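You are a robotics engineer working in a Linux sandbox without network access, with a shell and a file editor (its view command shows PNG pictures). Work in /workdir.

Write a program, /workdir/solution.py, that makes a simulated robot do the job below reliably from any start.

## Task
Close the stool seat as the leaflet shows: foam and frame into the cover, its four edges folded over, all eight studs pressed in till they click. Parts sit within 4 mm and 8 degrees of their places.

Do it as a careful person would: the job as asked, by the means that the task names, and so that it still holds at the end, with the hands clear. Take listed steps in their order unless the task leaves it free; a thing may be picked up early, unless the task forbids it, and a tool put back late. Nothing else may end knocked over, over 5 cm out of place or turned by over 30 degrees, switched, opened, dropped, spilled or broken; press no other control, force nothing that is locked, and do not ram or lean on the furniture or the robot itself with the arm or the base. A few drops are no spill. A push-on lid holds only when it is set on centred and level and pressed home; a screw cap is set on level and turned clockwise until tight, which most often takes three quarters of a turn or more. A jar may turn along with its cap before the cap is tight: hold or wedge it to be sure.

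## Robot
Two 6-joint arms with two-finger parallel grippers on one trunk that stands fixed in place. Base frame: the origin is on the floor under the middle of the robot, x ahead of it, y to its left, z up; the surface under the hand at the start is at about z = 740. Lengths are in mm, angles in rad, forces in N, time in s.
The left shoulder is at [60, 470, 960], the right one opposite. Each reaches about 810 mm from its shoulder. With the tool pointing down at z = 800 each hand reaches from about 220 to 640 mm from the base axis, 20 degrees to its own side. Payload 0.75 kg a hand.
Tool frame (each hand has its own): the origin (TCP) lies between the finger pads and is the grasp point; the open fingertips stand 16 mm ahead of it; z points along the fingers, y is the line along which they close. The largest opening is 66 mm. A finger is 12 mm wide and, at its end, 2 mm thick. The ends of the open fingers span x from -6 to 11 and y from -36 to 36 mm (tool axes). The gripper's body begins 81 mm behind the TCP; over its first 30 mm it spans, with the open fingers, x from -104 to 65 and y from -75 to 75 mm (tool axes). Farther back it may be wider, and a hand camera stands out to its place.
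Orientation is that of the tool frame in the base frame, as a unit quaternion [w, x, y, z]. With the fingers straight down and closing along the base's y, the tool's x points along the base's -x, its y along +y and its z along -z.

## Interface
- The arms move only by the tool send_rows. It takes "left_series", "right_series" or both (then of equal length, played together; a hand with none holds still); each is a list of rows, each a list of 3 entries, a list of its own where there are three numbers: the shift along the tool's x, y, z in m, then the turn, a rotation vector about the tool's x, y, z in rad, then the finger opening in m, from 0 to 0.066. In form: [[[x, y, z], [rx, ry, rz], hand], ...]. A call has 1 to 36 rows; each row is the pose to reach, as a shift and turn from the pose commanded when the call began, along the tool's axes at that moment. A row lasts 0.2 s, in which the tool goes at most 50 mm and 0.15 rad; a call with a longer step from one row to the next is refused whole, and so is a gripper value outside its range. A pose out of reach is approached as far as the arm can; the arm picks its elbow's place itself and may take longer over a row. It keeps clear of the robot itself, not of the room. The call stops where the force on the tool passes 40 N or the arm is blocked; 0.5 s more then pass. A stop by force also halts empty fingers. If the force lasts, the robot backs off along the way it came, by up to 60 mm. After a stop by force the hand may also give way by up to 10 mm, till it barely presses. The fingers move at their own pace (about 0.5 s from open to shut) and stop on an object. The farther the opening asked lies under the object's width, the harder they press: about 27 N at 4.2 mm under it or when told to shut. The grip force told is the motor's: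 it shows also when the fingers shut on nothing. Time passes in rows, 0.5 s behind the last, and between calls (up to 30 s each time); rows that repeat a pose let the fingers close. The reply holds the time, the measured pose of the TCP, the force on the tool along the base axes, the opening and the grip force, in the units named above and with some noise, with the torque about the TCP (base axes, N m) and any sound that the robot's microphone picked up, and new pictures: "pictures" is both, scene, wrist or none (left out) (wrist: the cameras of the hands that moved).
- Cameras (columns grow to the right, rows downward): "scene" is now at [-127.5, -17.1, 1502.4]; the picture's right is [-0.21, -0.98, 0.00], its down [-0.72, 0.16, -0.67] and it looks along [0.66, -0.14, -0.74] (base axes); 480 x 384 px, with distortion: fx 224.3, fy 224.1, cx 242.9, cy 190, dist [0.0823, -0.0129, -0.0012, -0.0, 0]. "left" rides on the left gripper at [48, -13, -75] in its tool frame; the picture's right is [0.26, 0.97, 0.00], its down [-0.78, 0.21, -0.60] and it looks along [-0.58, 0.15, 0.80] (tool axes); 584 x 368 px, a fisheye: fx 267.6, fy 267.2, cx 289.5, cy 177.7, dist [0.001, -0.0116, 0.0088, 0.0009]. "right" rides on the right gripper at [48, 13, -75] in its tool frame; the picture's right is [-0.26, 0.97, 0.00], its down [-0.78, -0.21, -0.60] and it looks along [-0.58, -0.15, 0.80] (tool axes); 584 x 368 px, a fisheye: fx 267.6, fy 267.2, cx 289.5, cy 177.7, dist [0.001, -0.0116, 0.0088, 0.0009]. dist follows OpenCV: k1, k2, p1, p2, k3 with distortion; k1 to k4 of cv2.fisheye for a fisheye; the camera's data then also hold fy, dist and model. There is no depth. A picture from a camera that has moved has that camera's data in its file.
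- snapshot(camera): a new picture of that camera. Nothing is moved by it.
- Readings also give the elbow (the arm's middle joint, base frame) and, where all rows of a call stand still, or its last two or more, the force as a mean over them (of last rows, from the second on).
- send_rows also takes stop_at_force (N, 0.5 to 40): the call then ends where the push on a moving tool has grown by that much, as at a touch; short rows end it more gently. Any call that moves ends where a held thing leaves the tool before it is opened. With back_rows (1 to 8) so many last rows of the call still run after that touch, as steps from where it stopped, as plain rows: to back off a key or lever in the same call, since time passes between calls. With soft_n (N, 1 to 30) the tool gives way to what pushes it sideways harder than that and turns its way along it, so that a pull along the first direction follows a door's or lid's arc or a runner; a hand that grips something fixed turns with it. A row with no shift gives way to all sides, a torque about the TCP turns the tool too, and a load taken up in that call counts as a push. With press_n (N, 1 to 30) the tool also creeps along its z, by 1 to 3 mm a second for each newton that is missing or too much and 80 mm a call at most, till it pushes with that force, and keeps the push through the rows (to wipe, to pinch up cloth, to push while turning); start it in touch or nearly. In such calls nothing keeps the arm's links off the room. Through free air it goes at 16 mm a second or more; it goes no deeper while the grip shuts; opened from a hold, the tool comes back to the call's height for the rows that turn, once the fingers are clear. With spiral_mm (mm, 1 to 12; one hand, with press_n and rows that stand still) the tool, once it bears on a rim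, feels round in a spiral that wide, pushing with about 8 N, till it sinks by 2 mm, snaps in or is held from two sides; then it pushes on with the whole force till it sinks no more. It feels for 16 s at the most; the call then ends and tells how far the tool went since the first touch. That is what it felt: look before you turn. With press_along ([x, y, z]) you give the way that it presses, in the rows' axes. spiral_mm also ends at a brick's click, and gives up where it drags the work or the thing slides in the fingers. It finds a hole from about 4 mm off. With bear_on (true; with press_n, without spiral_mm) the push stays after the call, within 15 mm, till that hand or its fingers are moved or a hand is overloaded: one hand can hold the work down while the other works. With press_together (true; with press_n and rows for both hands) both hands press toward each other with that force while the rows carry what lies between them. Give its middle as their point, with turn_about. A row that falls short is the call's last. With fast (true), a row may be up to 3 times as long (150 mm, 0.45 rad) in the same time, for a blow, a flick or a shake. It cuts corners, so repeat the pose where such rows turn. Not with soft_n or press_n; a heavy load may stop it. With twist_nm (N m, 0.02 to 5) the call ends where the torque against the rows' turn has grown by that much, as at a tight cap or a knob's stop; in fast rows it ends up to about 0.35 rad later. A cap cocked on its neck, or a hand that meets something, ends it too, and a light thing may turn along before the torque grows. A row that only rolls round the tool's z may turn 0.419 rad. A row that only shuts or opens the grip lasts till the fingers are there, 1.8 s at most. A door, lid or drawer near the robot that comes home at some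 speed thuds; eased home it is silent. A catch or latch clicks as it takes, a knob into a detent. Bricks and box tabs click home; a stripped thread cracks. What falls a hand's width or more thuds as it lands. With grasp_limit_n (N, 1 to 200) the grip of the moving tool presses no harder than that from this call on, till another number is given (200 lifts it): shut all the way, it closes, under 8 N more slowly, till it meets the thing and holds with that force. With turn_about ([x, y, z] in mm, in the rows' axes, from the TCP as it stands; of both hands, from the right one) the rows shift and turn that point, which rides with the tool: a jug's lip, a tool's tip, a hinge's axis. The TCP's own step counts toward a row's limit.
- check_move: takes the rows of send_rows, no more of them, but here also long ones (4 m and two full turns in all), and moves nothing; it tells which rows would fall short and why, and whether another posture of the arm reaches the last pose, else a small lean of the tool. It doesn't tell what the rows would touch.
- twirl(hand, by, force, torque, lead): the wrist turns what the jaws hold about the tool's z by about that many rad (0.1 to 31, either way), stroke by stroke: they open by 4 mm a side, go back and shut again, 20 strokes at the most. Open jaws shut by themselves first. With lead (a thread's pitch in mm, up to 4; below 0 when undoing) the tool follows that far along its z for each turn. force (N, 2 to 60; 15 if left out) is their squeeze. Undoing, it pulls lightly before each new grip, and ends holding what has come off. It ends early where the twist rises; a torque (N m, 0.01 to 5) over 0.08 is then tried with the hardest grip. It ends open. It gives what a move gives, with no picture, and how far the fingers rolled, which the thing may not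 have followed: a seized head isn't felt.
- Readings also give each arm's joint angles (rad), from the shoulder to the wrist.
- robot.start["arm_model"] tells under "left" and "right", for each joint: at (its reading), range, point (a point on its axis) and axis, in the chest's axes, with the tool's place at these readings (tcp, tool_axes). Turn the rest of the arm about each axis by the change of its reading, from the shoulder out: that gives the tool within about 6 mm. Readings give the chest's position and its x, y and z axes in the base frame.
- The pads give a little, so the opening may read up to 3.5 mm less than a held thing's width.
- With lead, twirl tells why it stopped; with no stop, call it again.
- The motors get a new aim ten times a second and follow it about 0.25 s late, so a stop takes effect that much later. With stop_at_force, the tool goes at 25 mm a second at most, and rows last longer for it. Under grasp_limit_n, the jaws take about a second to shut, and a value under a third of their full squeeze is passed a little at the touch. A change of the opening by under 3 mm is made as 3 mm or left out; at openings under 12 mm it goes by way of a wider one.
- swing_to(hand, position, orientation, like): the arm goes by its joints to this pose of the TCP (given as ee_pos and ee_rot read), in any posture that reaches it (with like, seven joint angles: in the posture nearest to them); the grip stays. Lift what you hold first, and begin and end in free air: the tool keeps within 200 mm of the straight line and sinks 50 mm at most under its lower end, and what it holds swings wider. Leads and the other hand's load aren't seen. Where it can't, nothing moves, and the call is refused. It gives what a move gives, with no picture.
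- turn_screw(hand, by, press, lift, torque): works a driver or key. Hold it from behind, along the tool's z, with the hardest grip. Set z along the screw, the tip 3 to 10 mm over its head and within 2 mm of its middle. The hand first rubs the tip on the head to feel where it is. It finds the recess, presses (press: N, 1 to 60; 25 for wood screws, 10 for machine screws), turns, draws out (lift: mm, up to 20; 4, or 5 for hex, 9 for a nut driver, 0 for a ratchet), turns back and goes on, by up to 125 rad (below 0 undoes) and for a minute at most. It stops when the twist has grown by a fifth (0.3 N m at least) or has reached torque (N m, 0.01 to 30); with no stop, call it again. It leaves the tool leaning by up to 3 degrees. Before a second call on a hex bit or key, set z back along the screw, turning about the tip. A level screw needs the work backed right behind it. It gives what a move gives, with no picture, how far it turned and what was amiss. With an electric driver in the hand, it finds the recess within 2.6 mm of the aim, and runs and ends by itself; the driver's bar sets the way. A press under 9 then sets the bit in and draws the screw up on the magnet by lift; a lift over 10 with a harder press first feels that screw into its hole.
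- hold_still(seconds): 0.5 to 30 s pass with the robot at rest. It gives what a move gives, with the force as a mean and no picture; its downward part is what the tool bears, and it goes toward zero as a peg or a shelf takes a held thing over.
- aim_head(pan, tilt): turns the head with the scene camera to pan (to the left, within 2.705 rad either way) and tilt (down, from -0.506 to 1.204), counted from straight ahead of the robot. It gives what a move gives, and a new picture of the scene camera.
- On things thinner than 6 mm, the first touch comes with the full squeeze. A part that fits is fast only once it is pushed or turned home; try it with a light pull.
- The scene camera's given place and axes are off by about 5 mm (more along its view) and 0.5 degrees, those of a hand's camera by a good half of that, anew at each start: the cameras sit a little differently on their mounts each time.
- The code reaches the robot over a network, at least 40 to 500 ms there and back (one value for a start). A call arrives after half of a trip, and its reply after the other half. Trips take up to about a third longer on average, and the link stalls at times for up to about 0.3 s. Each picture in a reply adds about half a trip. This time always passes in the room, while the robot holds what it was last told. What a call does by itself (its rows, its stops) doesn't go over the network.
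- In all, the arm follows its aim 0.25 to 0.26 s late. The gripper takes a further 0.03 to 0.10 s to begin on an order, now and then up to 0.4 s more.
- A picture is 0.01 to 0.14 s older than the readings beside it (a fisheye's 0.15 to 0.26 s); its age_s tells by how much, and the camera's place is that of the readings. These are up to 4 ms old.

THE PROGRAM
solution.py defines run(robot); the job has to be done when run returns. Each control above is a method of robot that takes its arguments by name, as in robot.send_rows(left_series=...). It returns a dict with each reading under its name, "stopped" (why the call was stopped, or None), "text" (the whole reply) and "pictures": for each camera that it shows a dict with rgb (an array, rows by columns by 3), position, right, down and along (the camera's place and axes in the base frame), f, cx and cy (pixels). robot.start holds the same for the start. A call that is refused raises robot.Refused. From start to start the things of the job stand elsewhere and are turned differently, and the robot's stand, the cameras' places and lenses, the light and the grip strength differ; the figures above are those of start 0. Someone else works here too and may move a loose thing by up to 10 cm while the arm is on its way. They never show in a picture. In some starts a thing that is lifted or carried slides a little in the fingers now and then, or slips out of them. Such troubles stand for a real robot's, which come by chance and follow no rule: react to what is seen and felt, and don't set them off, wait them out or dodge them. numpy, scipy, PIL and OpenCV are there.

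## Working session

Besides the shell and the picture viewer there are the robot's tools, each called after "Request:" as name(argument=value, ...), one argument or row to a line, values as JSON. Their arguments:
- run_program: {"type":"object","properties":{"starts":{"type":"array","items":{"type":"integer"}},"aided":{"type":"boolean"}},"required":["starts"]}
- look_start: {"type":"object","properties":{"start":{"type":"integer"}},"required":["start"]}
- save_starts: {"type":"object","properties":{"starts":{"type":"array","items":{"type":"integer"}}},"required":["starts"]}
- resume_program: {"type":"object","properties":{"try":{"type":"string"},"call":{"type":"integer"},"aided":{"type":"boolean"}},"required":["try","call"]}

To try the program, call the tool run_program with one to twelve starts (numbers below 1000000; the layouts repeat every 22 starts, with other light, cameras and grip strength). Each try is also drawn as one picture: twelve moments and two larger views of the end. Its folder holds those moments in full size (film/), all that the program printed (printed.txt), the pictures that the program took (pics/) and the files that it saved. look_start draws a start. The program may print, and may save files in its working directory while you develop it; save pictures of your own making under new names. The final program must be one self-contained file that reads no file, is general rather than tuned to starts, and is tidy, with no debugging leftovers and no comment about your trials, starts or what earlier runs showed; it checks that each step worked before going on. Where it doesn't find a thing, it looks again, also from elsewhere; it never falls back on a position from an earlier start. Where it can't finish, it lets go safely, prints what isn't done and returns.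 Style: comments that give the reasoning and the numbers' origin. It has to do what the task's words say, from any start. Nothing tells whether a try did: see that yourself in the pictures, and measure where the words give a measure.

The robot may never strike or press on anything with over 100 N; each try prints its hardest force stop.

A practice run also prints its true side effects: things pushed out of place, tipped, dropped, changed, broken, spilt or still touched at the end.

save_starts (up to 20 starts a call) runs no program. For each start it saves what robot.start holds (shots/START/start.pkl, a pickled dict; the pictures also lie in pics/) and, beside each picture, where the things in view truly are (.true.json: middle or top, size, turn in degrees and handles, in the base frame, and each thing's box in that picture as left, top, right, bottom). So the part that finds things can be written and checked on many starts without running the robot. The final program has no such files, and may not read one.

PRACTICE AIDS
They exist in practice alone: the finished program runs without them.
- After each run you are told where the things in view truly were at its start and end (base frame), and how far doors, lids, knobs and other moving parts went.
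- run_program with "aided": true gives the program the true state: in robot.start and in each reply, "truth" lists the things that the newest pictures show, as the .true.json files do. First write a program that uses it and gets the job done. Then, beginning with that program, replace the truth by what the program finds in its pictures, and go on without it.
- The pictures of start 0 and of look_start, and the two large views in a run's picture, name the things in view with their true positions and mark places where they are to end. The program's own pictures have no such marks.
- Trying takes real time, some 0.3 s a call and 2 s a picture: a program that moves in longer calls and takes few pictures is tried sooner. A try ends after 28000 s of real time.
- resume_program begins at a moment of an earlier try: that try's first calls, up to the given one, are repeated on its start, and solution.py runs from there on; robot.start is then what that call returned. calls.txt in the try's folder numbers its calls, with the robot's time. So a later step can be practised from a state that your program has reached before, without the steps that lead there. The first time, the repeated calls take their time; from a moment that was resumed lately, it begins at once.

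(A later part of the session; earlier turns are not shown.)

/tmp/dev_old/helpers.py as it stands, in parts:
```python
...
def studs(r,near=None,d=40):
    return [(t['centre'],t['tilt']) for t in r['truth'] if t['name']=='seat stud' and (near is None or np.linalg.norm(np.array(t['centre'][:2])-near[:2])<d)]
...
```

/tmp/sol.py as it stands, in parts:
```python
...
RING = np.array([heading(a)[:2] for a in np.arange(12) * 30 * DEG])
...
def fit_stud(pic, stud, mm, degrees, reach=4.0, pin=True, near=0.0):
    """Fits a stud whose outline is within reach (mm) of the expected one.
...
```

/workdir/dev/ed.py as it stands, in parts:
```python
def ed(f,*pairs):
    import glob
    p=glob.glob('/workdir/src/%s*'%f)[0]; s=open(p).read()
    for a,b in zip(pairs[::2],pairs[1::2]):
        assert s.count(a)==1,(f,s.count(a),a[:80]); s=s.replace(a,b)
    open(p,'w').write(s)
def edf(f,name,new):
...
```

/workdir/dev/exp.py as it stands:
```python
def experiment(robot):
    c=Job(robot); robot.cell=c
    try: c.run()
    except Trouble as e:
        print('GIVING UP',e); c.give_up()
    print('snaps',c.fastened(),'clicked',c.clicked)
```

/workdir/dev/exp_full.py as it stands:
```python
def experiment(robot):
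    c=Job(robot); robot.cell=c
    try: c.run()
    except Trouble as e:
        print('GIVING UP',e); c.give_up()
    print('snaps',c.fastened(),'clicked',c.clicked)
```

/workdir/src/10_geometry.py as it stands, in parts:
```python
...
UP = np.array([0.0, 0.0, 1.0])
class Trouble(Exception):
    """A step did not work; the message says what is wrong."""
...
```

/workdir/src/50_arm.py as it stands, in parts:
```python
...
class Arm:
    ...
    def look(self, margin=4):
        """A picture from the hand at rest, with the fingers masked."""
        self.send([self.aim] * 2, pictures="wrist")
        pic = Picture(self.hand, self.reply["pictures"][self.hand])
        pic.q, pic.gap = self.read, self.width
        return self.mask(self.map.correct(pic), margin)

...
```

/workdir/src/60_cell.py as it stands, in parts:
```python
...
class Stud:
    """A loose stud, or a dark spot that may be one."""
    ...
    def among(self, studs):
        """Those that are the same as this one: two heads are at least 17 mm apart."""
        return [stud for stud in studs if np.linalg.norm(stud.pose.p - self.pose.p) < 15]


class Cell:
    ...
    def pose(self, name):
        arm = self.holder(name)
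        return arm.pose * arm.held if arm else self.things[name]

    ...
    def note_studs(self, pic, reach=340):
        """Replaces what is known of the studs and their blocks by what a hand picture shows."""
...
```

```bash
cd /workdir && cat src/90_job.py && cat dev/ed.py && grep -n "def fit_stud" -A22 src/27_studs.py && ls runs | tail -30
```

```text
# ---------------------------------------------------------------- the job

class Job(Studder):
    """The leaflet's steps in their order, and what is done when one goes wrong."""

    @property
    def troubles(self):
        """A ValueError comes from a fit or a choice that has nothing to work with."""
        return Trouble, self.robot.Refused, ValueError

    def attempt(self, what, step, *arguments, tries=4):
        """Does a step; after a trouble it gets clear, looks round and tries again."""
        for left in reversed(range(tries)):
            try:
                return step(*arguments)
            except self.troubles as trouble:
                print("%s: %s" % (what, trouble))
                if not left:
                    raise Trouble(what) from trouble
                self.recover()

    def get_clear(self):
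        """Lets go of all but a load, and takes both hands up and aside."""
        for arm in sorted(self.arms.values(), key=lambda arm: arm.width):
            for step in (self.draw_back, self.park):
                try:
                    step(arm)
                except self.troubles as trouble:
                    print("getting clear: %s" % trouble)

    def draw_back(self, arm):
        if not arm.holds and arm.gap == 0 and arm.width > 8:
            arm.grip(min(arm.width + 16, 66))
        if arm.pose.p[2] < TABLE + 130 and inverse(arm.hand, arm.pose + 60 * UP) is not None:
            arm.go(arm.pose + 60 * UP, pace=8, free=False)
        arm.resync()

    def give_up(self):
        """Sets down what the hands hold, takes them clear, and tells what is not done."""
        self.get_clear()
        for arm in self.arms.values():
            try:
                if arm.holds:
                    (self.lay_down if arm.holds == "stud" else self.set_aside)(arm)
            except self.troubles as trouble:
                print("setting the %s down: %s" % (arm.holds, trouble))
        self.get_clear()
        lacks = ["putting the %s in" % name for name in SEATS if name not in self.inside]
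        lacks += [text % count for text, count in (("folding %d of the edges", 4 - len(self.folded)),
                                                   ("setting %d of the studs", len(HOLES) - len(self.filled)),
                                                   ("pressing %d of the studs home", len(HOLES) - self.fastened()))
                  if count > 0]
        print("Not done: %s." % ", ".join(lacks or ["parking the hands"]))

    def recover(self):
        self.get_clear()
        try:
            self.locate(*(name for name in PARTS if name in self.things and name not in self.handled))
        except self.troubles as trouble:
            print("looking round: %s" % trouble)

    def set_studs(self):
        """A stud takes one round, and one more each time it has to be laid down for a better grip."""
        for _ in range(6 * len(HOLES)):
            if len(self.filled) == len(HOLES):
                self.studs = []
                return
            self.attempt("setting a stud", self.set_stud, tries=12)
        raise Trouble("setting all studs")

    def press_studs(self):
        """One that has not snapped is pressed again at once, or its neighbours would lever out.

        Which one has popped out cannot be heard, so after a pop all are pressed in turn."""
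        presses = [0] * len(HOLES)
        while self.fastened() < len(HOLES) or 0 in presses:
            k = min(range(len(HOLES)), key=lambda k: presses[k] + 0.5 if k in self.clicked else presses[k] // 2)
            if presses[k] > 7:
                raise Trouble("pressing all studs home")
            presses[k] += 1
            self.attempt("pressing a stud", self.press_home, k)

    def press_home(self, k):
        self.set_studs()        # one may have been found missing
        self.draw_cover(NEAR)
        self.press_stud(k)

    def run(self):
        self.attempt("looking round", self.survey)
        for name in "foam", "frame":
            self.attempt("putting the %s in" % name, self.put_in, name, tries=6)
        for k in 1, 3, 0, 2:        # the long edges first, as on the leaflet
            self.attempt("folding an edge", self.fold, k)
        self.set_studs()
        self.press_studs()
        self.attempt("parking the hands", self.park)


def run(robot):
    job = Job(robot)
    try:
        job.run()
    except Trouble as trouble:
        print("Giving up at %s." % trouble)
        job.give_up()
def ed(f,*pairs):
    import glob
    p=glob.glob('/workdir/src/%s*'%f)[0]; s=open(p).read()
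    for a,b in zip(pairs[::2],pairs[1::2]):
        assert s.count(a)==1,(f,s.count(a),a[:80]); s=s.replace(a,b)
    open(p,'w').write(s)
def edf(f,name,new):
    "replaces a whole def"
    import glob,re
    p=glob.glob('/workdir/src/%s*'%f)[0]; L=open(p).read().split('\n')
    i=[k for k,l in enumerate(L) if re.match(r'\s*def %s\('%name,l)]; assert len(i)==1,(name,i); i=i[0]
    ind=len(L[i])-len(L[i].lstrip()); j=i+1
    while j<len(L) and (not L[j].strip() or len(L[j])-len(L[j].lstrip())>ind): j+=1
    while not L[j-1].strip(): j-=1
    if not new.strip(): 
        while j<len(L) and not L[j].strip() and j<len(L)-2: j+=1
        L[i:j]=[]
    else: L[i:j]=new.strip('\n').split('\n')
    open(p,'w').write('\n'.join(L))
42:def fit_stud(pic, stud, mm, degrees, reach=4.0, pin=True, near=0.0):
43-    """Fits a stud whose outline is within reach (mm) of the expected one.
44-
45-    A stud in full view scores about 45; shadows and corners stay under 20."""
46-    px = pic.scale(stud.p)
47-    around = np.median(sample(pic.vivid, pic.project(stud.p) + 15 * px * RING))
48-    grey = pic.vivid * np.clip(150 / (around + 1), 1, 4)        # dim places count alike
49-    fit = None
50-    for reaches in (np.maximum(np.array([1, 0.7, 0.4, 0]) * reach * px, 2), (2, 2)):
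51-        outline = silhouette(pic, fit.pose if fit else stud)    # it changes with the pose
52-        fit = Fit(pic, grey, outline.only(pin | (outline.part == 0)), stud, reaches, mm, degrees,
53-                  start=fit.x if fit else None, near=max(0.8, near * px))
54-    fit.score = fit.count - 0.5 * (fit.seen.sum() - fit.count) - fit.surprise
55-    return fit
56-
57-
58-def dark_spots(pic, points):
59-    """Those points at which the picture has a dark disc of a head's size, best first.
60-
61-    Each comes with the share of its rim that steps up to a brighter surround."""
62-    uv, rim = pic.project(points)[:, None], 10 * pic.scale(points)[:, None, None] * RING
63-    light = np.log(cv2.GaussianBlur(pic.vivid, (0, 0), 0.7) + 3)
64-    inside = sample(light, uv + 0.75 * rim)
076_start215
077_start82
078_start78
079_start78
080_start82
081_start82
082_start222
082_start223
082_start224
082_start225
082_start226
082_start227
082_start228
082_start229
082_start230
082_start231
082_start232
082_start233
083_start234
083_start235
083_start236
083_start237
083_start238
083_start239
083_start240
083_start241
083_start242
083_start243
083_start259
083_start281
```

```bash
cd /workdir && cat dev/build.py && python3 - <<'E'
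import sys; sys.path.insert(0,'dev')
from ed import ed, edf
edf('60','fit_seated','''
    def fit_seated(self, pic, k, shift=0.0, within=7):
        """The fit of the stud in hole k, if there is one. A stud that stands on the frame is 11 mm higher."""
        socket = self.socket(k) + shift
        fit = fit_stud(pic, socket, [3, 3, 1.5], [2, 2, 0.01], 6, pin=False)
        off = (~socket)(fit.pose.p)
        return fit if fit.score > 16 and np.linalg.norm(off[:2]) < within and off[2] < 5.5 else None
''')
edf('80','see_seated','''
    def see_seated(self, arm, k, raised=0.0, pressing=True):
        """Checks that hole k has its stud, and gives that one's pose. If not, it is to be looked for there."""
        pic = arm.look()
        fit = self.fit_seated(pic, k, raised * UP, 11)
        if pressing and not fit:        # a press can have shifted the seat beyond the 6 mm that a fit reaches
            fits = [self.fit_seated(pic, k, np.r_[aside, raised]) for aside in 7 * RING[::2]]
            fit = max(filter(None, fits), key=lambda fit: fit.score, default=None)
        if not fit:
            self.filled.discard(k)
            self.note_studs(pic)
            missing = Stud(self.socket(k), False)
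            if k not in self.filled and not missing.among(self.studs):
                self.studs.append(missing)
            raise Trouble("a stud is not in its hole")
        return fit.pose
''')
ed('80','''        self.see_seated(arm, k)

''','''        self.see_seated(arm, k, pressing=False)

''')
E
grep -n "fit_seated\|see_seated" src/*.py; grep -n "__add__" -A4 src/10_geometry.py; grep -n "^RING" src/*.py
```

```text
# concatenates src/*.py into one file
import glob,sys
parts=[open(f).read().strip('\n') for f in sorted(glob.glob('/workdir/src/*.py'))]
s='\n\n\n'.join(parts)+'\n'
s=''.join(l for l in s.splitlines(True) if 'self.dbg' not in l)
open(sys.argv[1] if len(sys.argv)>1 else '/workdir/solution.py','w').write(s); print(s.count('\n'),'lines')
src/60_cell.py:367:    def fit_seated(self, pic, k, shift=0.0, within=7):
src/60_cell.py:393:            seated = at_hole and self.fit_seated(pic, k)
src/80_setting.py:399:        self.see_seated(arm, k, pressing=False)
src/80_setting.py:401:    def see_seated(self, arm, k, raised=0.0, pressing=True):
src/80_setting.py:404:        fit = self.fit_seated(pic, k, raised * UP, 11)
src/80_setting.py:406:            fits = [self.fit_seated(pic, k, np.r_[aside, raised]) for aside in 7 * RING[::2]]
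src/80_setting.py:450:        self.things["cover"] += (self.see_seated(arm, k).p - self.socket(k).p) * [1, 1, 0]
src/80_setting.py:475:        stud = self.see_seated(presser, k, RAISED if hook else 0)
src/80_setting.py:478:            stud = self.see_seated(presser, k, RAISED + 2)
97:    def __add__(self, shift):
98-        return Pose(self.R, self.p + shift)
99-
100-    def back(self, distance):
101-        return self + -distance * self.R[:, 2]
src/27_studs.py:19:RING = np.array([heading(a)[:2] for a in np.arange(12) * 30 * DEG])
```

```bash
cd /workdir && python3 - <<'E'
import sys; sys.path.insert(0,'dev')
from ed import ed, edf
edf('60','fit_seated','''
    def fit_seated(self, pic, k, raised=0.0, within=7):
        """The fit of the stud in hole k, if there is one. A stud that stands on the frame is 11 mm higher."""
        socket = self.socket(k) + raised * UP
        fit = fit_stud(pic, socket, [3, 3, 1.5], [2, 2, 0.01], 6, pin=False)
        off = (~socket)(fit.pose.p)
        return fit if fit.score > 16 and np.linalg.norm(off[:2]) < within and off[2] < 5.5 else None
''')
edf('80','see_seated','''
    def see_seated(self, arm, k, raised=0.0):
        """Checks that hole k has its stud, and gives that one's pose. If not, it is to be looked for there."""
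        pic = arm.look()
        fit = self.fit_seated(pic, k, raised, 11)       # a press can have shifted the seat
        if not fit:
            self.filled.discard(k)
            self.note_studs(pic)
            missing = Stud(self.socket(k), False)
            if k not in self.filled and not missing.among(self.studs):
                self.studs.append(missing)
            raise Trouble("a stud is not in its hole")
        return fit.pose
''')
ed('80','self.see_seated(arm, k, pressing=False)','self.see_seated(arm, k)')
E
cp dev/exp_full.py dev/exp.py && python3 dev/build.py && awk 'length>120' solution.py; diff solution.py dev/solution_082.py; python3 -c "import ast;ast.parse(open('solution.py').read())"
```

```text
2544 lines
1036,1040d1035
< def unmistaken(name, fit):
<     """Foam and frame are of one size, so most of a hole or a side of the window has to show too."""
<     return fit and (name not in SEATS or fit.good[fit.part == INSIDE].sum() > 20)
< 
< 
1296c1291
<             if not unmistaken(name, fit):
---
>             if not fit:
1300c1295
<             if unmistaken(name, fit):
---
>             if fit:
1326c1321
<             if unmistaken(name, fit):
---
>             if fit:
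```

Request:
run_program(
  starts=[244,245,246,247,248,249,250,251,252,253,261,265],
)

```text
start 244: the program ran to its end; ended at 1391 s after 663 calls; force stops 0; side effects: none; picture: runs/084_start244/film.png
truly, at the start (base frame, mm): sewn seat cover middle [402.0, -25.0, 764.0], turned -97.0 degrees; cored foam cushion middle [342.0, 335.0, 760.0], turned 4.0 degrees; webbed stool frame middle [351.0, -339.0, 750.0], turned -8.0 degrees; seat stud middle [585.0, 95.0, 754.0], turned 151.0 degrees; seat stud middle [551.0, 443.0, 754.0], turned -6.0 degrees; seat stud middle [533.0, 174.0, 754.0], turned 135.0 degrees; seat stud middle [641.0, 206.0, 754.0], turned 112.0 degrees; seat stud middle [609.0, -174.0, 754.0], turned 101.0 degrees; seat stud middle [739.0, -346.0, 754.0], turned -21.0 degrees; seat stud middle [597.0, -219.0, 754.0], turned 54.0 degrees; seat stud middle [486.0, -509.0, 754.0], turned -170.0 degrees; right cover edge middle [382.0, -185.0, 790.0], turned to 132.0 degrees (shut 0.0, open 140.0); left cover edge middle [421.0, 134.0, 790.0], turned to 132.0 degrees (shut 0.0, open 140.0); front cover edge middle [257.0, -8.0, 790.0], turned to 132.0 degrees (shut 0.0, open 140.0); stud block middle [546.0, -360.0, 752.0], turned -90.0 degrees; back cover edge middle [546.0, -43.0, 790.0], turned to 132.0 degrees (shut 0.0, open 140.0)
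truly, at the end (base frame, mm): sewn seat cover middle [365.0, 4.0, 764.0], turned -90.0 degrees; cored foam cushion middle [366.0, 6.0, 764.0], turned -90.0 degrees; webbed stool frame middle [365.0, 4.0, 794.0], turned -90.0 degrees; seat stud middle [422.0, 121.0, 806.0], turned -143.0 degrees; seat stud middle [262.0, 73.0, 806.0], turned 41.0 degrees; seat stud middle [306.0, 120.0, 806.0], turned -148.0 degrees; seat stud middle [466.0, 74.0, 806.0], turned 160.0 degrees; seat stud middle [423.0, -113.0, 806.0], turned 125.0 degrees; seat stud middle [467.0, -66.0, 806.0], turned 44.0 degrees; seat stud middle [263.0, -67.0, 806.0], turned 106.0 degrees; seat stud middle [307.0, -114.0, 806.0], turned -84.0 degrees; stud block middle [546.0, -360.0, 752.0], turned -90.0 degrees; stud block middle [546.0, 300.0, 752.0], turned -90.0 degrees; left cover edge middle [364.0, 132.0, 803.0], turned to -0.0 degrees (shut 0.0, open 140.0); right cover edge middle [366.0, -124.0, 803.0], turned to -0.0 degrees (shut 0.0, open 140.0); notched rail middle [418.0, 785.0, 764.0], turned -90.0 degrees
truly, parts that move: right cover edge turns from 0 (shut) to 140 (open) degrees: 132 at the start, -0 to 132.6 on the way, -0 at the end; left cover edge turns from 0 (shut) to 140 (open) degrees: 132 at the start, -0 to 132.5 on the way, -0 at the end; front cover edge turns from 0 (shut) to 140 (open) degrees: 132 at the start, -0 to 132.3 on the way, -0 at the end; back cover edge turns from 0 (shut) to 140 (open) degrees: 132 at the start, -0 to 132.5 on the way, -0 at the end

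start 245: the program ran to its end; ended at 1394 s after 683 calls; force stops 0; side effects: none; picture: runs/084_start245/film.png
truly, at the start (base frame, mm): sewn seat cover middle [394.0, -57.0, 764.0], turned -101.0 degrees; cored foam cushion middle [360.0, 262.0, 760.0], turned -4.0 degrees; webbed stool frame middle [344.0, -415.0, 750.0], turned -2.0 degrees; seat stud middle [689.0, 220.0, 754.0], turned -39.0 degrees; seat stud middle [613.0, 215.0, 754.0], turned -160.0 degrees; seat stud middle [614.0, 292.0, 754.0], turned -133.0 degrees; seat stud middle [554.0, 158.0, 754.0], turned -42.0 degrees; seat stud middle [692.0, -342.0, 754.0], turned 0.0 degrees; seat stud middle [621.0, -356.0, 754.0], turned -108.0 degrees; seat stud middle [606.0, -290.0, 754.0], turned -31.0 degrees; left cover edge middle [424.0, 101.0, 790.0], turned to 132.0 degrees (shut 0.0, open 140.0); front cover edge middle [251.0, -30.0, 790.0], turned to 132.0 degrees (shut 0.0, open 140.0); right cover edge middle [365.0, -215.0, 790.0], turned to 132.0 degrees (shut 0.0, open 140.0); stud block middle [546.0, -360.0, 752.0], turned -90.0 degrees; back cover edge middle [537.0, -84.0, 790.0], turned to 132.0 degrees (shut 0.0, open 140.0); stud block middle [546.0, 300.0, 752.0], turned -90.0 degrees
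truly, at the end (base frame, mm): sewn seat cover middle [371.0, -1.0, 764.0], turned -90.0 degrees; cored foam cushion middle [369.0, -2.0, 764.0], turned -90.0 degrees; webbed stool frame middle [370.0, 0.0, 794.0], turned 90.0 degrees; seat stud middle [472.0, 70.0, 806.0], turned 1.0 degrees; seat stud middle [268.0, 70.0, 806.0], turned 179.0 degrees; seat stud middle [428.0, 117.0, 806.0], turned -147.0 degrees; seat stud middle [312.0, 117.0, 806.0], turned 34.0 degrees; seat stud middle [311.0, -117.0, 806.0], turned -67.0 degrees; seat stud middle [471.0, -70.0, 806.0], turned -23.0 degrees; seat stud middle [427.0, -117.0, 806.0], turned -106.0 degrees; seat stud middle [267.0, -70.0, 806.0], turned 0.0 degrees; stud block middle [546.0, -360.0, 752.0], turned -90.0 degrees; stud block middle [546.0, 300.0, 752.0], turned -90.0 degrees; right cover edge middle [371.0, -129.0, 803.0], turned to -0.0 degrees (shut 0.0, open 140.0); left cover edge middle [371.0, 127.0, 803.0], turned to -0.0 degrees (shut 0.0, open 140.0); notched rail middle [418.0, 785.0, 764.0], turned -90.0 degrees
truly, parts that move: left cover edge turns from 0 (shut) to 140 (open) degrees: 132 at the start, -0 to 132.6 on the way, -0 at the end; front cover edge turns from 0 (shut) to 140 (open) degrees: 132 at the start, -0 to 132.3 on the way, -0 at the end; right cover edge turns from 0 (shut) to 140 (open) degrees: 132 at the start, -0 to 132.7 on the way, -0 at the end; back cover edge turns from 0 (shut) to 140 (open) degrees: 132 at the start, -0 to 132.6 on the way, -0 at the end

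start 246: the program ran to its end; ended at 1484 s after 717 calls; force stops 0; side effects: none; picture: runs/084_start246/film.png
truly, at the start (base frame, mm): sewn seat cover middle [393.0, -56.0, 764.0], turned -82.0 degrees; cored foam cushion middle [357.0, 266.0, 760.0], turned -6.0 degrees; webbed stool frame middle [344.0, -467.0, 750.0], turned 174.0 degrees; seat stud middle [710.0, 252.0, 754.0], turned 4.0 degrees; seat stud middle [672.0, 202.0, 754.0], turned -21.0 degrees; seat stud middle [659.0, 417.0, 754.0], turned 165.0 degrees; seat stud middle [745.0, 297.0, 754.0], turned -15.0 degrees; seat stud middle [472.0, -290.0, 754.0], turned -70.0 degrees; seat stud middle [616.0, -396.0, 754.0], turned 83.0 degrees; seat stud middle [580.0, -234.0, 754.0], turned 90.0 degrees; right cover edge middle [414.0, -215.0, 790.0], turned to 132.0 degrees (shut 0.0, open 140.0); notched rail middle [418.0, 785.0, 764.0], turned -90.0 degrees; front cover edge middle [248.0, -76.0, 790.0], turned to 132.0 degrees (shut 0.0, open 140.0); long cleat middle [353.0, 872.0, 746.0], turned -90.0 degrees; back cover edge middle [537.0, -37.0, 790.0], turned to 132.0 degrees (shut 0.0, open 140.0); stud block middle [546.0, -360.0, 752.0], turned -90.0 degrees
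truly, at the end (base frame, mm): sewn seat cover middle [376.0, -6.0, 764.0], turned -91.0 degrees; cored foam cushion middle [377.0, -7.0, 764.0], turned -91.0 degrees; webbed stool frame middle [375.0, -5.0, 794.0], turned -91.0 degrees; seat stud middle [436.0, 110.0, 806.0], turned 11.0 degrees; seat stud middle [275.0, 67.0, 806.0], turned -117.0 degrees; seat stud middle [320.0, 113.0, 806.0], turned 132.0 degrees; seat stud middle [479.0, 62.0, 806.0], turned -92.0 degrees; seat stud middle [315.0, -121.0, 806.0], turned -58.0 degrees; seat stud middle [476.0, -78.0, 806.0], turned -10.0 degrees; seat stud middle [431.0, -124.0, 806.0], turned 5.0 degrees; seat stud middle [272.0, -73.0, 806.0], turned 91.0 degrees; stud block middle [546.0, -360.0, 752.0], turned -90.0 degrees; stud block middle [546.0, 300.0, 752.0], turned -90.0 degrees; right cover edge middle [373.0, -134.0, 803.0], turned to -0.0 degrees (shut 0.0, open 140.0); left cover edge middle [379.0, 122.0, 803.0], turned to -0.0 degrees (shut 0.0, open 140.0); notched rail middle [418.0, 785.0, 764.0], turned -90.0 degrees
truly, parts that move: right cover edge turns from 0 (shut) to 140 (open) degrees: 132 at the start, -0 to 132.7 on the way, -0 at the end; front cover edge turns from 0 (shut) to 140 (open) degrees: 132 at the start, -0 to 132.3 on the way, -0 at the end; back cover edge turns from 0 (shut) to 140 (open) degrees: 132 at the start, -0 to 132.5 on the way, -0 at the end; left cover edge turns from 0 (shut) to 140 (open) degrees: 132 at the start, -0 to 132.6 on the way, -0 at the end
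setting a stud: a stud is not where it was
setting a stud: an eyelet does not show

start 247: the program ran to its end; ended at 1825 s after 790 calls; force stops 0; side effects: none; picture: runs/084_start247/film.png
truly, at the start (base frame, mm): sewn seat cover middle [395.0, -44.0, 764.0], turned -87.0 degrees; cored foam cushion middle [358.0, 252.0, 760.0], turned 1.0 degrees; webbed stool frame middle [350.0, -344.0, 750.0], turned -5.0 degrees; seat stud middle [546.0, 142.0, 754.0], turned -169.0 degrees; seat stud middle [419.0, 413.0, 754.0], turned -101.0 degrees; seat stud middle [616.0, 126.0, 754.0], turned 36.0 degrees; seat stud middle [505.0, 193.0, 754.0], turned 175.0 degrees; seat stud middle [612.0, -363.0, 754.0], turned 164.0 degrees; seat stud middle [603.0, -203.0, 754.0], turned -97.0 degrees; seat stud middle [691.0, -310.0, 754.0], turned -27.0 degrees; right cover edge middle [402.0, -204.0, 790.0], turned to 132.0 degrees (shut 0.0, open 140.0); left cover edge middle [387.0, 117.0, 790.0], turned to 132.0 degrees (shut 0.0, open 140.0); front cover edge middle [249.0, -50.0, 790.0], turned to 132.0 degrees (shut 0.0, open 140.0); back cover edge middle [540.0, -37.0, 790.0], turned to 132.0 degrees (shut 0.0, open 140.0); stud block middle [546.0, -360.0, 752.0], turned -90.0 degrees; stud block middle [564.0, 286.0, 752.0], turned -85.0 degrees
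truly, at the end (base frame, mm): sewn seat cover middle [371.0, 8.0, 764.0], turned -90.0 degrees; cored foam cushion middle [372.0, 9.0, 764.0], turned -90.0 degrees; webbed stool frame middle [371.0, 9.0, 794.0], turned -90.0 degrees; seat stud middle [472.0, 79.0, 806.0], turned -49.0 degrees; seat stud middle [312.0, 126.0, 806.0], turned -174.0 degrees; seat stud middle [268.0, 79.0, 806.0], turned 66.0 degrees; seat stud middle [428.0, 126.0, 806.0], turned 0.0 degrees; seat stud middle [473.0, -61.0, 806.0], turned -156.0 degrees; seat stud middle [269.0, -61.0, 806.0], turned 119.0 degrees; seat stud middle [313.0, -108.0, 806.0], turned -88.0 degrees; seat stud middle [429.0, -108.0, 806.0], turned -15.0 degrees; stud block middle [546.0, -360.0, 752.0], turned -90.0 degrees; left cover edge middle [370.0, 136.0, 803.0], turned to -0.0 degrees (shut 0.0, open 140.0); right cover edge middle [371.0, -120.0, 803.0], turned to -0.0 degrees (shut 0.0, open 140.0); stud block middle [564.0, 286.0, 752.0], turned -85.0 degrees; notched rail middle [418.0, 785.0, 764.0], turned -90.0 degrees
truly, parts that move: right cover edge turns from 0 (shut) to 140 (open) degrees: 132 at the start, -0 to 132.7 on the way, -0 at the end; left cover edge turns from 0 (shut) to 140 (open) degrees: 132 at the start, -0 to 132.6 on the way, -0 at the end; front cover edge turns from 0 (shut) to 140 (open) degrees: 132 at the start, -0 to 132.3 on the way, -0 at the end; back cover edge turns from 0 (shut) to 140 (open) degrees: 132 at the start, -0 to 132.5 on the way, -0 at the end
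setting a stud: a stud is not where it was

start 248: the program ran to its end; ended at 1522 s after 750 calls; force stops 0; side effects: none; picture: runs/084_start248/film.png
truly, at the start (base frame, mm): sewn seat cover middle [378.0, -67.0, 764.0], turned -91.0 degrees; cored foam cushion middle [352.0, 225.0, 760.0], turned 5.0 degrees; webbed stool frame middle [326.0, -389.0, 750.0], turned -3.0 degrees; seat stud middle [555.0, 129.0, 754.0], turned 94.0 degrees; seat stud middle [556.0, 49.0, 754.0], turned -79.0 degrees; seat stud middle [728.0, 268.0, 754.0], turned 87.0 degrees; seat stud middle [605.0, 276.0, 754.0], turned -161.0 degrees; seat stud middle [604.0, -395.0, 754.0], turned -162.0 degrees; seat stud middle [580.0, -302.0, 754.0], turned 74.0 degrees; seat stud middle [625.0, -399.0, 754.0], turned 81.0 degrees; right cover edge middle [375.0, -227.0, 790.0], turned to 132.0 degrees (shut 0.0, open 140.0); left cover edge middle [381.0, 94.0, 790.0], turned to 132.0 degrees (shut 0.0, open 140.0); front cover edge middle [232.0, -64.0, 790.0], turned to 132.0 degrees (shut 0.0, open 140.0); back cover edge middle [523.0, -69.0, 790.0], turned to 132.0 degrees (shut 0.0, open 140.0); stud block middle [545.0, -429.0, 752.0], turned -78.0 degrees; stud block middle [546.0, 250.0, 752.0], turned -90.0 degrees
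truly, at the end (base frame, mm): sewn seat cover middle [375.0, 6.0, 764.0], turned -89.0 degrees; cored foam cushion middle [377.0, 5.0, 764.0], turned 91.0 degrees; webbed stool frame middle [376.0, 5.0, 794.0], turned -89.0 degrees; seat stud middle [315.0, 121.0, 806.0], turned -169.0 degrees; seat stud middle [476.0, 77.0, 806.0], turned -121.0 degrees; seat stud middle [431.0, 124.0, 806.0], turned 27.0 degrees; seat stud middle [272.0, 73.0, 806.0], turned 57.0 degrees; seat stud middle [320.0, -113.0, 806.0], turned 104.0 degrees; seat stud middle [436.0, -110.0, 806.0], turned -160.0 degrees; seat stud middle [479.0, -63.0, 806.0], turned 121.0 degrees; seat stud middle [275.0, -66.0, 806.0], turned -143.0 degrees; stud block middle [545.0, -429.0, 752.0], turned -78.0 degrees; left cover edge middle [373.0, 134.0, 803.0], turned to -0.0 degrees (shut 0.0, open 140.0); right cover edge middle [377.0, -122.0, 803.0], turned to -0.0 degrees (shut 0.0, open 140.0); stud block middle [546.0, 250.0, 752.0], turned -90.0 degrees; notched rail middle [418.0, 735.0, 764.0], turned -90.0 degrees
truly, parts that move: right cover edge turns from 0 (shut) to 140 (open) degrees: 132 at the start, -0 to 132.8 on the way, -0 at the end; left cover edge turns from 0 (shut) to 140 (open) degrees: 132 at the start, -0 to 132.7 on the way, -0 at the end; front cover edge turns from 0 (shut) to 140 (open) degrees: 132 at the start, -0 to 132.4 on the way, -0 at the end; back cover edge turns from 0 (shut) to 140 (open) degrees: 132 at the start, -0 to 132.6 on the way, -0 at the end

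start 249: the program ran to its end; ended at 1714 s after 707 calls; force stops 0; side effects: none; picture: runs/084_start249/film.png
truly, at the start (base frame, mm): sewn seat cover middle [376.0, 13.0, 764.0], turned -95.0 degrees; cored foam cushion middle [339.0, 360.0, 760.0], turned 172.0 degrees; webbed stool frame middle [332.0, -383.0, 750.0], turned 2.0 degrees; seat stud middle [583.0, -31.0, 754.0], turned -162.0 degrees; seat stud middle [598.0, 219.0, 754.0], turned -80.0 degrees; seat stud middle [614.0, 283.0, 754.0], turned -157.0 degrees; seat stud middle [643.0, -380.0, 754.0], turned -162.0 degrees; seat stud middle [594.0, -175.0, 754.0], turned 155.0 degrees; seat stud middle [424.0, -225.0, 754.0], turned -23.0 degrees; seat stud middle [617.0, -333.0, 754.0], turned 146.0 degrees; front cover edge middle [230.0, 25.0, 790.0], turned to 132.0 degrees (shut 0.0, open 140.0); stud block middle [556.0, -370.0, 752.0], turned -87.0 degrees; left cover edge middle [388.0, 173.0, 790.0], turned to 132.0 degrees (shut 0.0, open 140.0); right cover edge middle [363.0, -146.0, 790.0], turned to 132.0 degrees (shut 0.0, open 140.0); back cover edge middle [521.0, 2.0, 790.0], turned to 132.0 degrees (shut 0.0, open 140.0)
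truly, at the end (base frame, mm): sewn seat cover middle [373.0, -5.0, 764.0], turned -90.0 degrees; cored foam cushion middle [374.0, -4.0, 764.0], turned 90.0 degrees; webbed stool frame middle [374.0, -6.0, 794.0], turned 90.0 degrees; seat stud middle [476.0, -75.0, 806.0], turned 72.0 degrees; seat stud middle [271.0, 64.0, 806.0], turned -117.0 degrees; seat stud middle [431.0, 112.0, 806.0], turned 178.0 degrees; seat stud middle [315.0, 111.0, 806.0], turned 12.0 degrees; seat stud middle [433.0, -122.0, 806.0], turned -131.0 degrees; seat stud middle [272.0, -76.0, 806.0], turned 100.0 degrees; seat stud middle [317.0, -123.0, 806.0], turned -29.0 degrees; seat stud middle [475.0, 65.0, 806.0], turned -42.0 degrees; stud block middle [556.0, -370.0, 752.0], turned -87.0 degrees; stud block middle [546.0, 300.0, 752.0], turned -90.0 degrees; right cover edge middle [374.0, -133.0, 803.0], turned to -0.0 degrees (shut 0.0, open 140.0); left cover edge middle [372.0, 123.0, 803.0], turned to -0.0 degrees (shut 0.0, open 140.0); notched rail middle [418.0, 785.0, 764.0], turned -90.0 degrees
truly, parts that move: front cover edge turns from 0 (shut) to 140 (open) degrees: 132 at the start, -0 to 132.4 on the way, -0 at the end; left cover edge turns from 0 (shut) to 140 (open) degrees: 132 at the start, -0 to 132.7 on the way, -0 at the end; right cover edge turns from 0 (shut) to 140 (open) degrees: 132 at the start, -0 to 132.8 on the way, -0 at the end; back cover edge turns from 0 (shut) to 140 (open) degrees: 132 at the start, -0 to 132.5 on the way, -0 at the end

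start 250: the program ran to its end; ended at 1608 s after 790 calls; force stops 0; side effects: none; picture: runs/084_start250/film.png
truly, at the start (base frame, mm): sewn seat cover middle [461.0, -52.0, 764.0], turned -89.0 degrees; cored foam cushion middle [387.0, 305.0, 760.0], turned 7.0 degrees; webbed stool frame middle [377.0, -413.0, 750.0], turned -2.0 degrees; seat stud middle [606.0, 121.0, 754.0], turned -96.0 degrees; seat stud middle [599.0, 424.0, 754.0], turned -34.0 degrees; seat stud middle [721.0, 304.0, 754.0], turned -158.0 degrees; seat stud middle [589.0, 180.0, 754.0], turned -106.0 degrees; seat stud middle [533.0, -395.0, 750.0], turned 88.0 degrees; seat stud middle [750.0, -403.0, 754.0], turned 82.0 degrees; seat stud middle [639.0, -414.0, 754.0], turned -101.0 degrees; right cover edge middle [464.0, -212.0, 790.0], turned to 132.0 degrees (shut 0.0, open 140.0); front cover edge middle [315.0, -55.0, 790.0], turned to 132.0 degrees (shut 0.0, open 140.0); left cover edge middle [457.0, 108.0, 790.0], turned to 132.0 degrees (shut 0.0, open 140.0); stud block middle [577.0, -386.0, 752.0], turned -97.0 degrees; back cover edge middle [606.0, -49.0, 790.0], turned to 132.0 degrees (shut 0.0, open 140.0)
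truly, at the end (base frame, mm): sewn seat cover middle [370.0, -9.0, 764.0], turned -90.0 degrees; cored foam cushion middle [372.0, -9.0, 764.0], turned -90.0 degrees; webbed stool frame middle [370.0, -9.0, 794.0], turned 90.0 degrees; seat stud middle [429.0, 108.0, 806.0], turned -60.0 degrees; seat stud middle [269.0, 61.0, 806.0], turned -88.0 degrees; seat stud middle [473.0, 61.0, 806.0], turned 107.0 degrees; seat stud middle [313.0, 108.0, 806.0], turned -32.0 degrees; seat stud middle [428.0, -126.0, 806.0], turned -53.0 degrees; seat stud middle [268.0, -79.0, 806.0], turned 77.0 degrees; seat stud middle [472.0, -79.0, 806.0], turned -114.0 degrees; seat stud middle [312.0, -126.0, 806.0], turned -145.0 degrees; stud block middle [577.0, -386.0, 752.0], turned -97.0 degrees; right cover edge middle [370.0, -136.0, 803.0], turned to -0.0 degrees (shut 0.0, open 140.0); left cover edge middle [370.0, 119.0, 803.0], turned to -0.0 degrees (shut 0.0, open 140.0); stud block middle [596.0, 300.0, 752.0], turned -90.0 degrees; notched rail middle [468.0, 785.0, 764.0], turned -90.0 degrees
truly, parts that move: right cover edge turns from 0 (shut) to 140 (open) degrees: 132 at the start, -0 to 132.7 on the way, -0 at the end; front cover edge turns from 0 (shut) to 140 (open) degrees: 132 at the start, -0 to 132.3 on the way, -0 at the end; left cover edge turns from 0 (shut) to 140 (open) degrees: 132 at the start, -0 to 132.6 on the way, -0 at the end; back cover edge turns from 0 (shut) to 140 (open) degrees: 132 at the start, -0 to 132.5 on the way, -0 at the end

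start 251: the program ran to its end; ended at 1805 s after 899 calls; force stops 0; side effects: none; picture: runs/084_start251/film.png
truly, at the start (base frame, mm): sewn seat cover middle [395.0, -94.0, 764.0], turned -93.0 degrees; cored foam cushion middle [376.0, 300.0, 760.0], turned 1.0 degrees; webbed stool frame middle [410.0, -427.0, 750.0], turned 1.0 degrees; seat stud middle [601.0, 9.0, 754.0], turned -119.0 degrees; seat stud middle [572.0, 327.0, 762.0], turned 86.0 degrees; seat stud middle [725.0, 311.0, 754.0], turned -6.0 degrees; seat stud middle [654.0, 384.0, 754.0], turned 97.0 degrees; seat stud middle [637.0, -47.0, 754.0], turned -14.0 degrees; seat stud middle [658.0, -346.0, 754.0], turned -41.0 degrees; seat stud middle [584.0, -280.0, 754.0], turned 27.0 degrees; left cover edge middle [402.0, 66.0, 790.0], turned to 132.0 degrees (shut 0.0, open 140.0); front cover edge middle [250.0, -87.0, 790.0], turned to 132.0 degrees (shut 0.0, open 140.0); right cover edge middle [388.0, -254.0, 790.0], turned to 132.0 degrees (shut 0.0, open 140.0); back cover edge middle [540.0, -100.0, 790.0], turned to 132.0 degrees (shut 0.0, open 140.0); stud block middle [596.0, -410.0, 752.0], turned -90.0 degrees; stud block middle [596.0, 250.0, 752.0], turned -90.0 degrees
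truly, at the end (base frame, mm): sewn seat cover middle [374.0, 4.0, 764.0], turned -89.0 degrees; cored foam cushion middle [374.0, 3.0, 764.0], turned -89.0 degrees; webbed stool frame middle [373.0, 3.0, 794.0], turned 91.0 degrees; seat stud middle [312.0, 119.0, 806.0], turned -161.0 degrees; seat stud middle [269.0, 71.0, 806.0], turned -122.0 degrees; seat stud middle [473.0, 76.0, 806.0], turned 143.0 degrees; seat stud middle [273.0, -69.0, 806.0], turned 74.0 degrees; seat stud middle [434.0, -112.0, 806.0], turned -17.0 degrees; seat stud middle [477.0, -64.0, 806.0], turned 120.0 degrees; seat stud middle [318.0, -115.0, 806.0], turned -50.0 degrees; stud block middle [596.0, -410.0, 752.0], turned -90.0 degrees; left cover edge middle [371.0, 132.0, 803.0], turned to -0.0 degrees (shut 0.0, open 140.0); right cover edge middle [376.0, -124.0, 803.0], turned to -0.0 degrees (shut 0.0, open 140.0); notched rail middle [468.0, 735.0, 764.0], turned -90.0 degrees; stud block middle [597.0, 250.0, 752.0], turned -90.0 degrees
truly, parts that move: left cover edge turns from 0 (shut) to 140 (open) degrees: 132 at the start, -0 to 133 on the way, -0 at the end; front cover edge turns from 0 (shut) to 140 (open) degrees: 132 at the start, -0 to 132.6 on the way, -0 at the end; right cover edge turns from 0 (shut) to 140 (open) degrees: 132 at the start, -0 to 133 on the way, -0 at the end; back cover edge turns from 0 (shut) to 140 (open) degrees: 132 at the start, -0 to 132.8 on the way, -0 at the end
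putting the foam in: the foam has not gone right into the cover
putting the foam in: the foam has not gone right into the cover
putting the foam in: the foam has not gone right into the cover
putting the foam in: the foam has not gone right into the cover
setting a stud: a stud is not where it was
setting a stud: a stud is not where it was

start 252: the program ran to its end; ended at 1592 s after 753 calls; force stops 0; side effects: none; picture: runs/084_start252/film.png
truly, at the start (base frame, mm): sewn seat cover middle [376.0, -21.0, 764.0], turned -87.0 degrees; cored foam cushion middle [338.0, 346.0, 760.0], turned -5.0 degrees; webbed stool frame middle [338.0, -387.0, 750.0], turned -4.0 degrees; seat stud middle [651.0, 337.0, 754.0], turned -11.0 degrees; seat stud middle [609.0, 374.0, 754.0], turned 74.0 degrees; seat stud middle [493.0, 167.0, 754.0], turned 109.0 degrees; seat stud middle [637.0, 295.0, 754.0], turned 166.0 degrees; seat stud middle [658.0, -322.0, 754.0], turned -25.0 degrees; seat stud middle [579.0, -133.0, 754.0], turned 109.0 degrees; seat stud middle [611.0, -210.0, 754.0], turned 163.0 degrees; left cover edge middle [367.0, 139.0, 790.0], turned to 132.0 degrees (shut 0.0, open 140.0); right cover edge middle [385.0, -182.0, 790.0], turned to 132.0 degrees (shut 0.0, open 140.0); front cover edge middle [231.0, -30.0, 790.0], turned to 132.0 degrees (shut 0.0, open 140.0); back cover edge middle [521.0, -13.0, 790.0], turned to 132.0 degrees (shut 0.0, open 140.0); stud block middle [546.0, -360.0, 752.0], turned -90.0 degrees; stud block middle [546.0, 300.0, 752.0], turned -90.0 degrees
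truly, at the end (base frame, mm): sewn seat cover middle [367.0, -3.0, 764.0], turned -91.0 degrees; cored foam cushion middle [368.0, -4.0, 764.0], turned -91.0 degrees; webbed stool frame middle [366.0, -2.0, 794.0], turned 89.0 degrees; seat stud middle [469.0, 67.0, 806.0], turned -75.0 degrees; seat stud middle [265.0, 69.0, 806.0], turned -80.0 degrees; seat stud middle [310.0, 115.0, 806.0], turned 94.0 degrees; seat stud middle [426.0, 114.0, 806.0], turned 141.0 degrees; seat stud middle [468.0, -73.0, 806.0], turned -86.0 degrees; seat stud middle [423.0, -120.0, 806.0], turned 100.0 degrees; seat stud middle [307.0, -119.0, 806.0], turned 152.0 degrees; seat stud middle [264.0, -71.0, 806.0], turned -152.0 degrees; stud block middle [546.0, -360.0, 752.0], turned -90.0 degrees; stud block middle [546.0, 300.0, 752.0], turned -90.0 degrees; right cover edge middle [366.0, -131.0, 803.0], turned to -0.0 degrees (shut 0.0, open 140.0); left cover edge middle [369.0, 125.0, 803.0], turned to -0.0 degrees (shut 0.0, open 140.0); notched rail middle [418.0, 785.0, 764.0], turned -90.0 degrees
truly, parts that move: left cover edge turns from 0 (shut) to 140 (open) degrees: 132 at the start, -0 to 132.7 on the way, -0 at the end; right cover edge turns from 0 (shut) to 140 (open) degrees: 132 at the start, -0 to 132.7 on the way, -0 at the end; front cover edge turns from 0 (shut) to 140 (open) degrees: 132 at the start, -0 to 132.4 on the way, -0 at the end; back cover edge turns from 0 (shut) to 140 (open) degrees: 132 at the start, -0 to 132.6 on the way, -0 at the end
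putting the frame in: the frame has not gone right into the cover
setting a stud: a stud is not where it was
setting a stud: a stud is not where it was

start 253: the program ran to its end; ended at 1446 s after 661 calls; force stops 0; side effects: none; picture: runs/084_start253/film.png
truly, at the start (base frame, mm): sewn seat cover middle [378.0, -65.0, 764.0], turned -92.0 degrees; cored foam cushion middle [403.0, 260.0, 760.0], turned 8.0 degrees; webbed stool frame middle [403.0, -382.0, 750.0], turned -2.0 degrees; seat stud middle [702.0, 217.0, 754.0], turned -120.0 degrees; seat stud middle [642.0, 235.0, 754.0], turned -50.0 degrees; seat stud middle [738.0, 324.0, 754.0], turned -102.0 degrees; seat stud middle [675.0, -368.0, 754.0], turned 46.0 degrees; seat stud middle [695.0, -549.0, 754.0], turned -50.0 degrees; seat stud middle [749.0, -329.0, 754.0], turned -42.0 degrees; seat stud middle [637.0, -559.0, 754.0], turned -135.0 degrees; left cover edge middle [384.0, 96.0, 790.0], turned to 132.0 degrees (shut 0.0, open 140.0); front cover edge middle [232.0, -59.0, 790.0], turned to 132.0 degrees (shut 0.0, open 140.0); right cover edge middle [372.0, -225.0, 790.0], turned to 132.0 degrees (shut 0.0, open 140.0); back cover edge middle [523.0, -70.0, 790.0], turned to 132.0 degrees (shut 0.0, open 140.0); stud block middle [596.0, -410.0, 752.0], turned -90.0 degrees; stud block middle [596.0, 250.0, 752.0], turned -90.0 degrees
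truly, at the end (base frame, mm): sewn seat cover middle [366.0, -9.0, 764.0], turned -92.0 degrees; cored foam cushion middle [368.0, -11.0, 764.0], turned -92.0 degrees; webbed stool frame middle [366.0, -9.0, 794.0], turned -92.0 degrees; seat stud middle [267.0, 65.0, 806.0], turned 165.0 degrees; seat stud middle [470.0, 58.0, 806.0], turned -157.0 degrees; seat stud middle [312.0, 110.0, 806.0], turned -154.0 degrees; seat stud middle [428.0, 106.0, 806.0], turned -97.0 degrees; seat stud middle [262.0, -75.0, 806.0], turned 31.0 degrees; seat stud middle [421.0, -127.0, 806.0], turned 74.0 degrees; seat stud middle [466.0, -82.0, 806.0], turned 12.0 degrees; seat stud middle [305.0, -124.0, 806.0], turned -79.0 degrees; right cover edge middle [362.0, -137.0, 803.0], turned to -0.0 degrees (shut 0.0, open 140.0); stud block middle [596.0, -410.0, 752.0], turned -90.0 degrees; left cover edge middle [370.0, 119.0, 803.0], turned to -0.0 degrees (shut 0.0, open 140.0); notched rail middle [468.0, 735.0, 764.0], turned -90.0 degrees; stud block middle [596.0, 250.0, 752.0], turned -90.0 degrees
truly, parts that move: left cover edge turns from 0 (shut) to 140 (open) degrees: 132 at the start, -0 to 132.6 on the way, -0 at the end; front cover edge turns from 0 (shut) to 140 (open) degrees: 132 at the start, -0 to 132.4 on the way, -0 at the end; right cover edge turns from 0 (shut) to 140 (open) degrees: 132 at the start, -0 to 132.7 on the way, -0 at the end; back cover edge turns from 0 (shut) to 140 (open) degrees: 132 at the start, -0 to 132.5 on the way, -0 at the end
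setting a stud: a stud is not where it was

start 261: the program ran to its end; ended at 1632 s after 694 calls; force stops 0; side effects: none; picture: runs/084_start261/film.png
truly, at the start (base frame, mm): sewn seat cover middle [394.0, -64.0, 764.0], turned -92.0 degrees; cored foam cushion middle [386.0, 315.0, 760.0], turned 6.0 degrees; webbed stool frame middle [381.0, -400.0, 750.0], turned -1.0 degrees; seat stud middle [719.0, 290.0, 754.0], turned 99.0 degrees; seat stud middle [594.0, 190.0, 754.0], turned -132.0 degrees; seat stud middle [595.0, 210.0, 754.0], turned -169.0 degrees; seat stud middle [778.0, -376.0, 754.0], turned -76.0 degrees; seat stud middle [594.0, -143.0, 754.0], turned -81.0 degrees; seat stud middle [695.0, -337.0, 754.0], turned 34.0 degrees; seat stud middle [572.0, -187.0, 754.0], turned -25.0 degrees; left cover edge middle [401.0, 96.0, 790.0], turned to 132.0 degrees (shut 0.0, open 140.0); right cover edge middle [387.0, -224.0, 790.0], turned to 132.0 degrees (shut 0.0, open 140.0); front cover edge middle [249.0, -58.0, 790.0], turned to 132.0 degrees (shut 0.0, open 140.0); back cover edge middle [540.0, -70.0, 790.0], turned to 132.0 degrees (shut 0.0, open 140.0); stud block middle [596.0, -360.0, 752.0], turned -90.0 degrees
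truly, at the end (base frame, mm): sewn seat cover middle [375.0, 2.0, 764.0], turned -90.0 degrees; cored foam cushion middle [376.0, 3.0, 764.0], turned -90.0 degrees; webbed stool frame middle [376.0, 1.0, 794.0], turned 90.0 degrees; seat stud middle [274.0, 71.0, 806.0], turned -4.0 degrees; seat stud middle [317.0, 118.0, 806.0], turned -58.0 degrees; seat stud middle [478.0, 71.0, 806.0], turned 93.0 degrees; seat stud middle [433.0, 118.0, 806.0], turned 112.0 degrees; seat stud middle [478.0, -69.0, 806.0], turned -86.0 degrees; seat stud middle [274.0, -69.0, 806.0], turned -115.0 degrees; seat stud middle [434.0, -116.0, 806.0], turned 140.0 degrees; seat stud middle [318.0, -116.0, 806.0], turned -90.0 degrees; stud block middle [587.0, 348.0, 752.0], turned -86.0 degrees; left cover edge middle [375.0, 130.0, 803.0], turned to -0.0 degrees (shut 0.0, open 140.0); right cover edge middle [375.0, -126.0, 803.0], turned to -0.0 degrees (shut 0.0, open 140.0); stud block middle [596.0, -360.0, 752.0], turned -90.0 degrees; notched rail middle [468.0, 785.0, 764.0], turned -90.0 degrees
truly, parts that move: left cover edge turns from 0 (shut) to 140 (open) degrees: 132 at the start, -0 to 132.7 on the way, -0 at the end; right cover edge turns from 0 (shut) to 140 (open) degrees: 132 at the start, -0 to 132.8 on the way, -0 at the end; front cover edge turns from 0 (shut) to 140 (open) degrees: 132 at the start, -0 to 132.4 on the way, -0 at the end; back cover edge turns from 0 (shut) to 140 (open) degrees: 132 at the start, -0 to 132.6 on the way, -0 at the end
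setting a stud: a stud is not where it was
setting a stud: a stud is not where it was

start 265: the program ran to its end; ended at 1441 s after 702 calls; force stops 1, the hardest at 40 N; side effects: none; picture: runs/084_start265/film.png
truly, at the start (base frame, mm): sewn seat cover middle [418.0, -10.0, 764.0], turned -86.0 degrees; cored foam cushion middle [391.0, 292.0, 760.0], turned -1.0 degrees; webbed stool frame middle [409.0, -328.0, 750.0], turned -2.0 degrees; seat stud middle [709.0, 429.0, 754.0], turned 121.0 degrees; seat stud middle [667.0, 335.0, 754.0], turned 110.0 degrees; seat stud middle [640.0, 139.0, 754.0], turned 66.0 degrees; seat stud middle [565.0, 259.0, 754.0], turned -17.0 degrees; seat stud middle [698.0, -533.0, 754.0], turned -106.0 degrees; seat stud middle [580.0, -196.0, 754.0], turned -95.0 degrees; seat stud middle [713.0, -410.0, 754.0], turned 43.0 degrees; right cover edge middle [428.0, -170.0, 790.0], turned to 132.0 degrees (shut 0.0, open 140.0); notched rail middle [468.0, 785.0, 764.0], turned -90.0 degrees; long cleat middle [403.0, 872.0, 746.0], turned -90.0 degrees; front cover edge middle [273.0, -19.0, 790.0], turned to 132.0 degrees (shut 0.0, open 140.0); stud block middle [596.0, -360.0, 752.0], turned -90.0 degrees; back cover edge middle [564.0, -1.0, 790.0], turned to 132.0 degrees (shut 0.0, open 140.0)
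truly, at the end (base frame, mm): sewn seat cover middle [368.0, 8.0, 764.0], turned -90.0 degrees; cored foam cushion middle [370.0, 6.0, 764.0], turned -90.0 degrees; webbed stool frame middle [369.0, 9.0, 794.0], turned -90.0 degrees; seat stud middle [427.0, 126.0, 806.0], turned 152.0 degrees; seat stud middle [267.0, 79.0, 806.0], turned 150.0 degrees; seat stud middle [471.0, 79.0, 806.0], turned 60.0 degrees; seat stud middle [311.0, 126.0, 806.0], turned -18.0 degrees; seat stud middle [471.0, -61.0, 806.0], turned -24.0 degrees; seat stud middle [267.0, -61.0, 806.0], turned -55.0 degrees; seat stud middle [312.0, -108.0, 806.0], turned -161.0 degrees; seat stud middle [428.0, -108.0, 806.0], turned 153.0 degrees; left cover edge middle [368.0, 136.0, 803.0], turned to -0.0 degrees (shut 0.0, open 140.0); stud block middle [596.0, -360.0, 752.0], turned -90.0 degrees; right cover edge middle [369.0, -120.0, 803.0], turned to -0.0 degrees (shut 0.0, open 140.0); stud block middle [596.0, 300.0, 752.0], turned -90.0 degrees
truly, parts that move: right cover edge turns from 0 (shut) to 140 (open) degrees: 132 at the start, -0 to 132.7 on the way, -0 at the end; front cover edge turns from 0 (shut) to 140 (open) degrees: 132 at the start, -0 to 132.3 on the way, -0 at the end; back cover edge turns from 0 (shut) to 140 (open) degrees: 132 at the start, -0 to 132.5 on the way, -0 at the end; left cover edge turns from 0 (shut) to 140 (open) degrees: 132 at the start, -0 to 132.6 on the way, -0 at the end
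setting a stud: a stud is not where it was
pressing a stud: the left arm was stopped: stopped in row 2 (left hand): the force on the tool passed its limit at 40 N (the readings are from after the stop); the commanded pose is now the measured one
```

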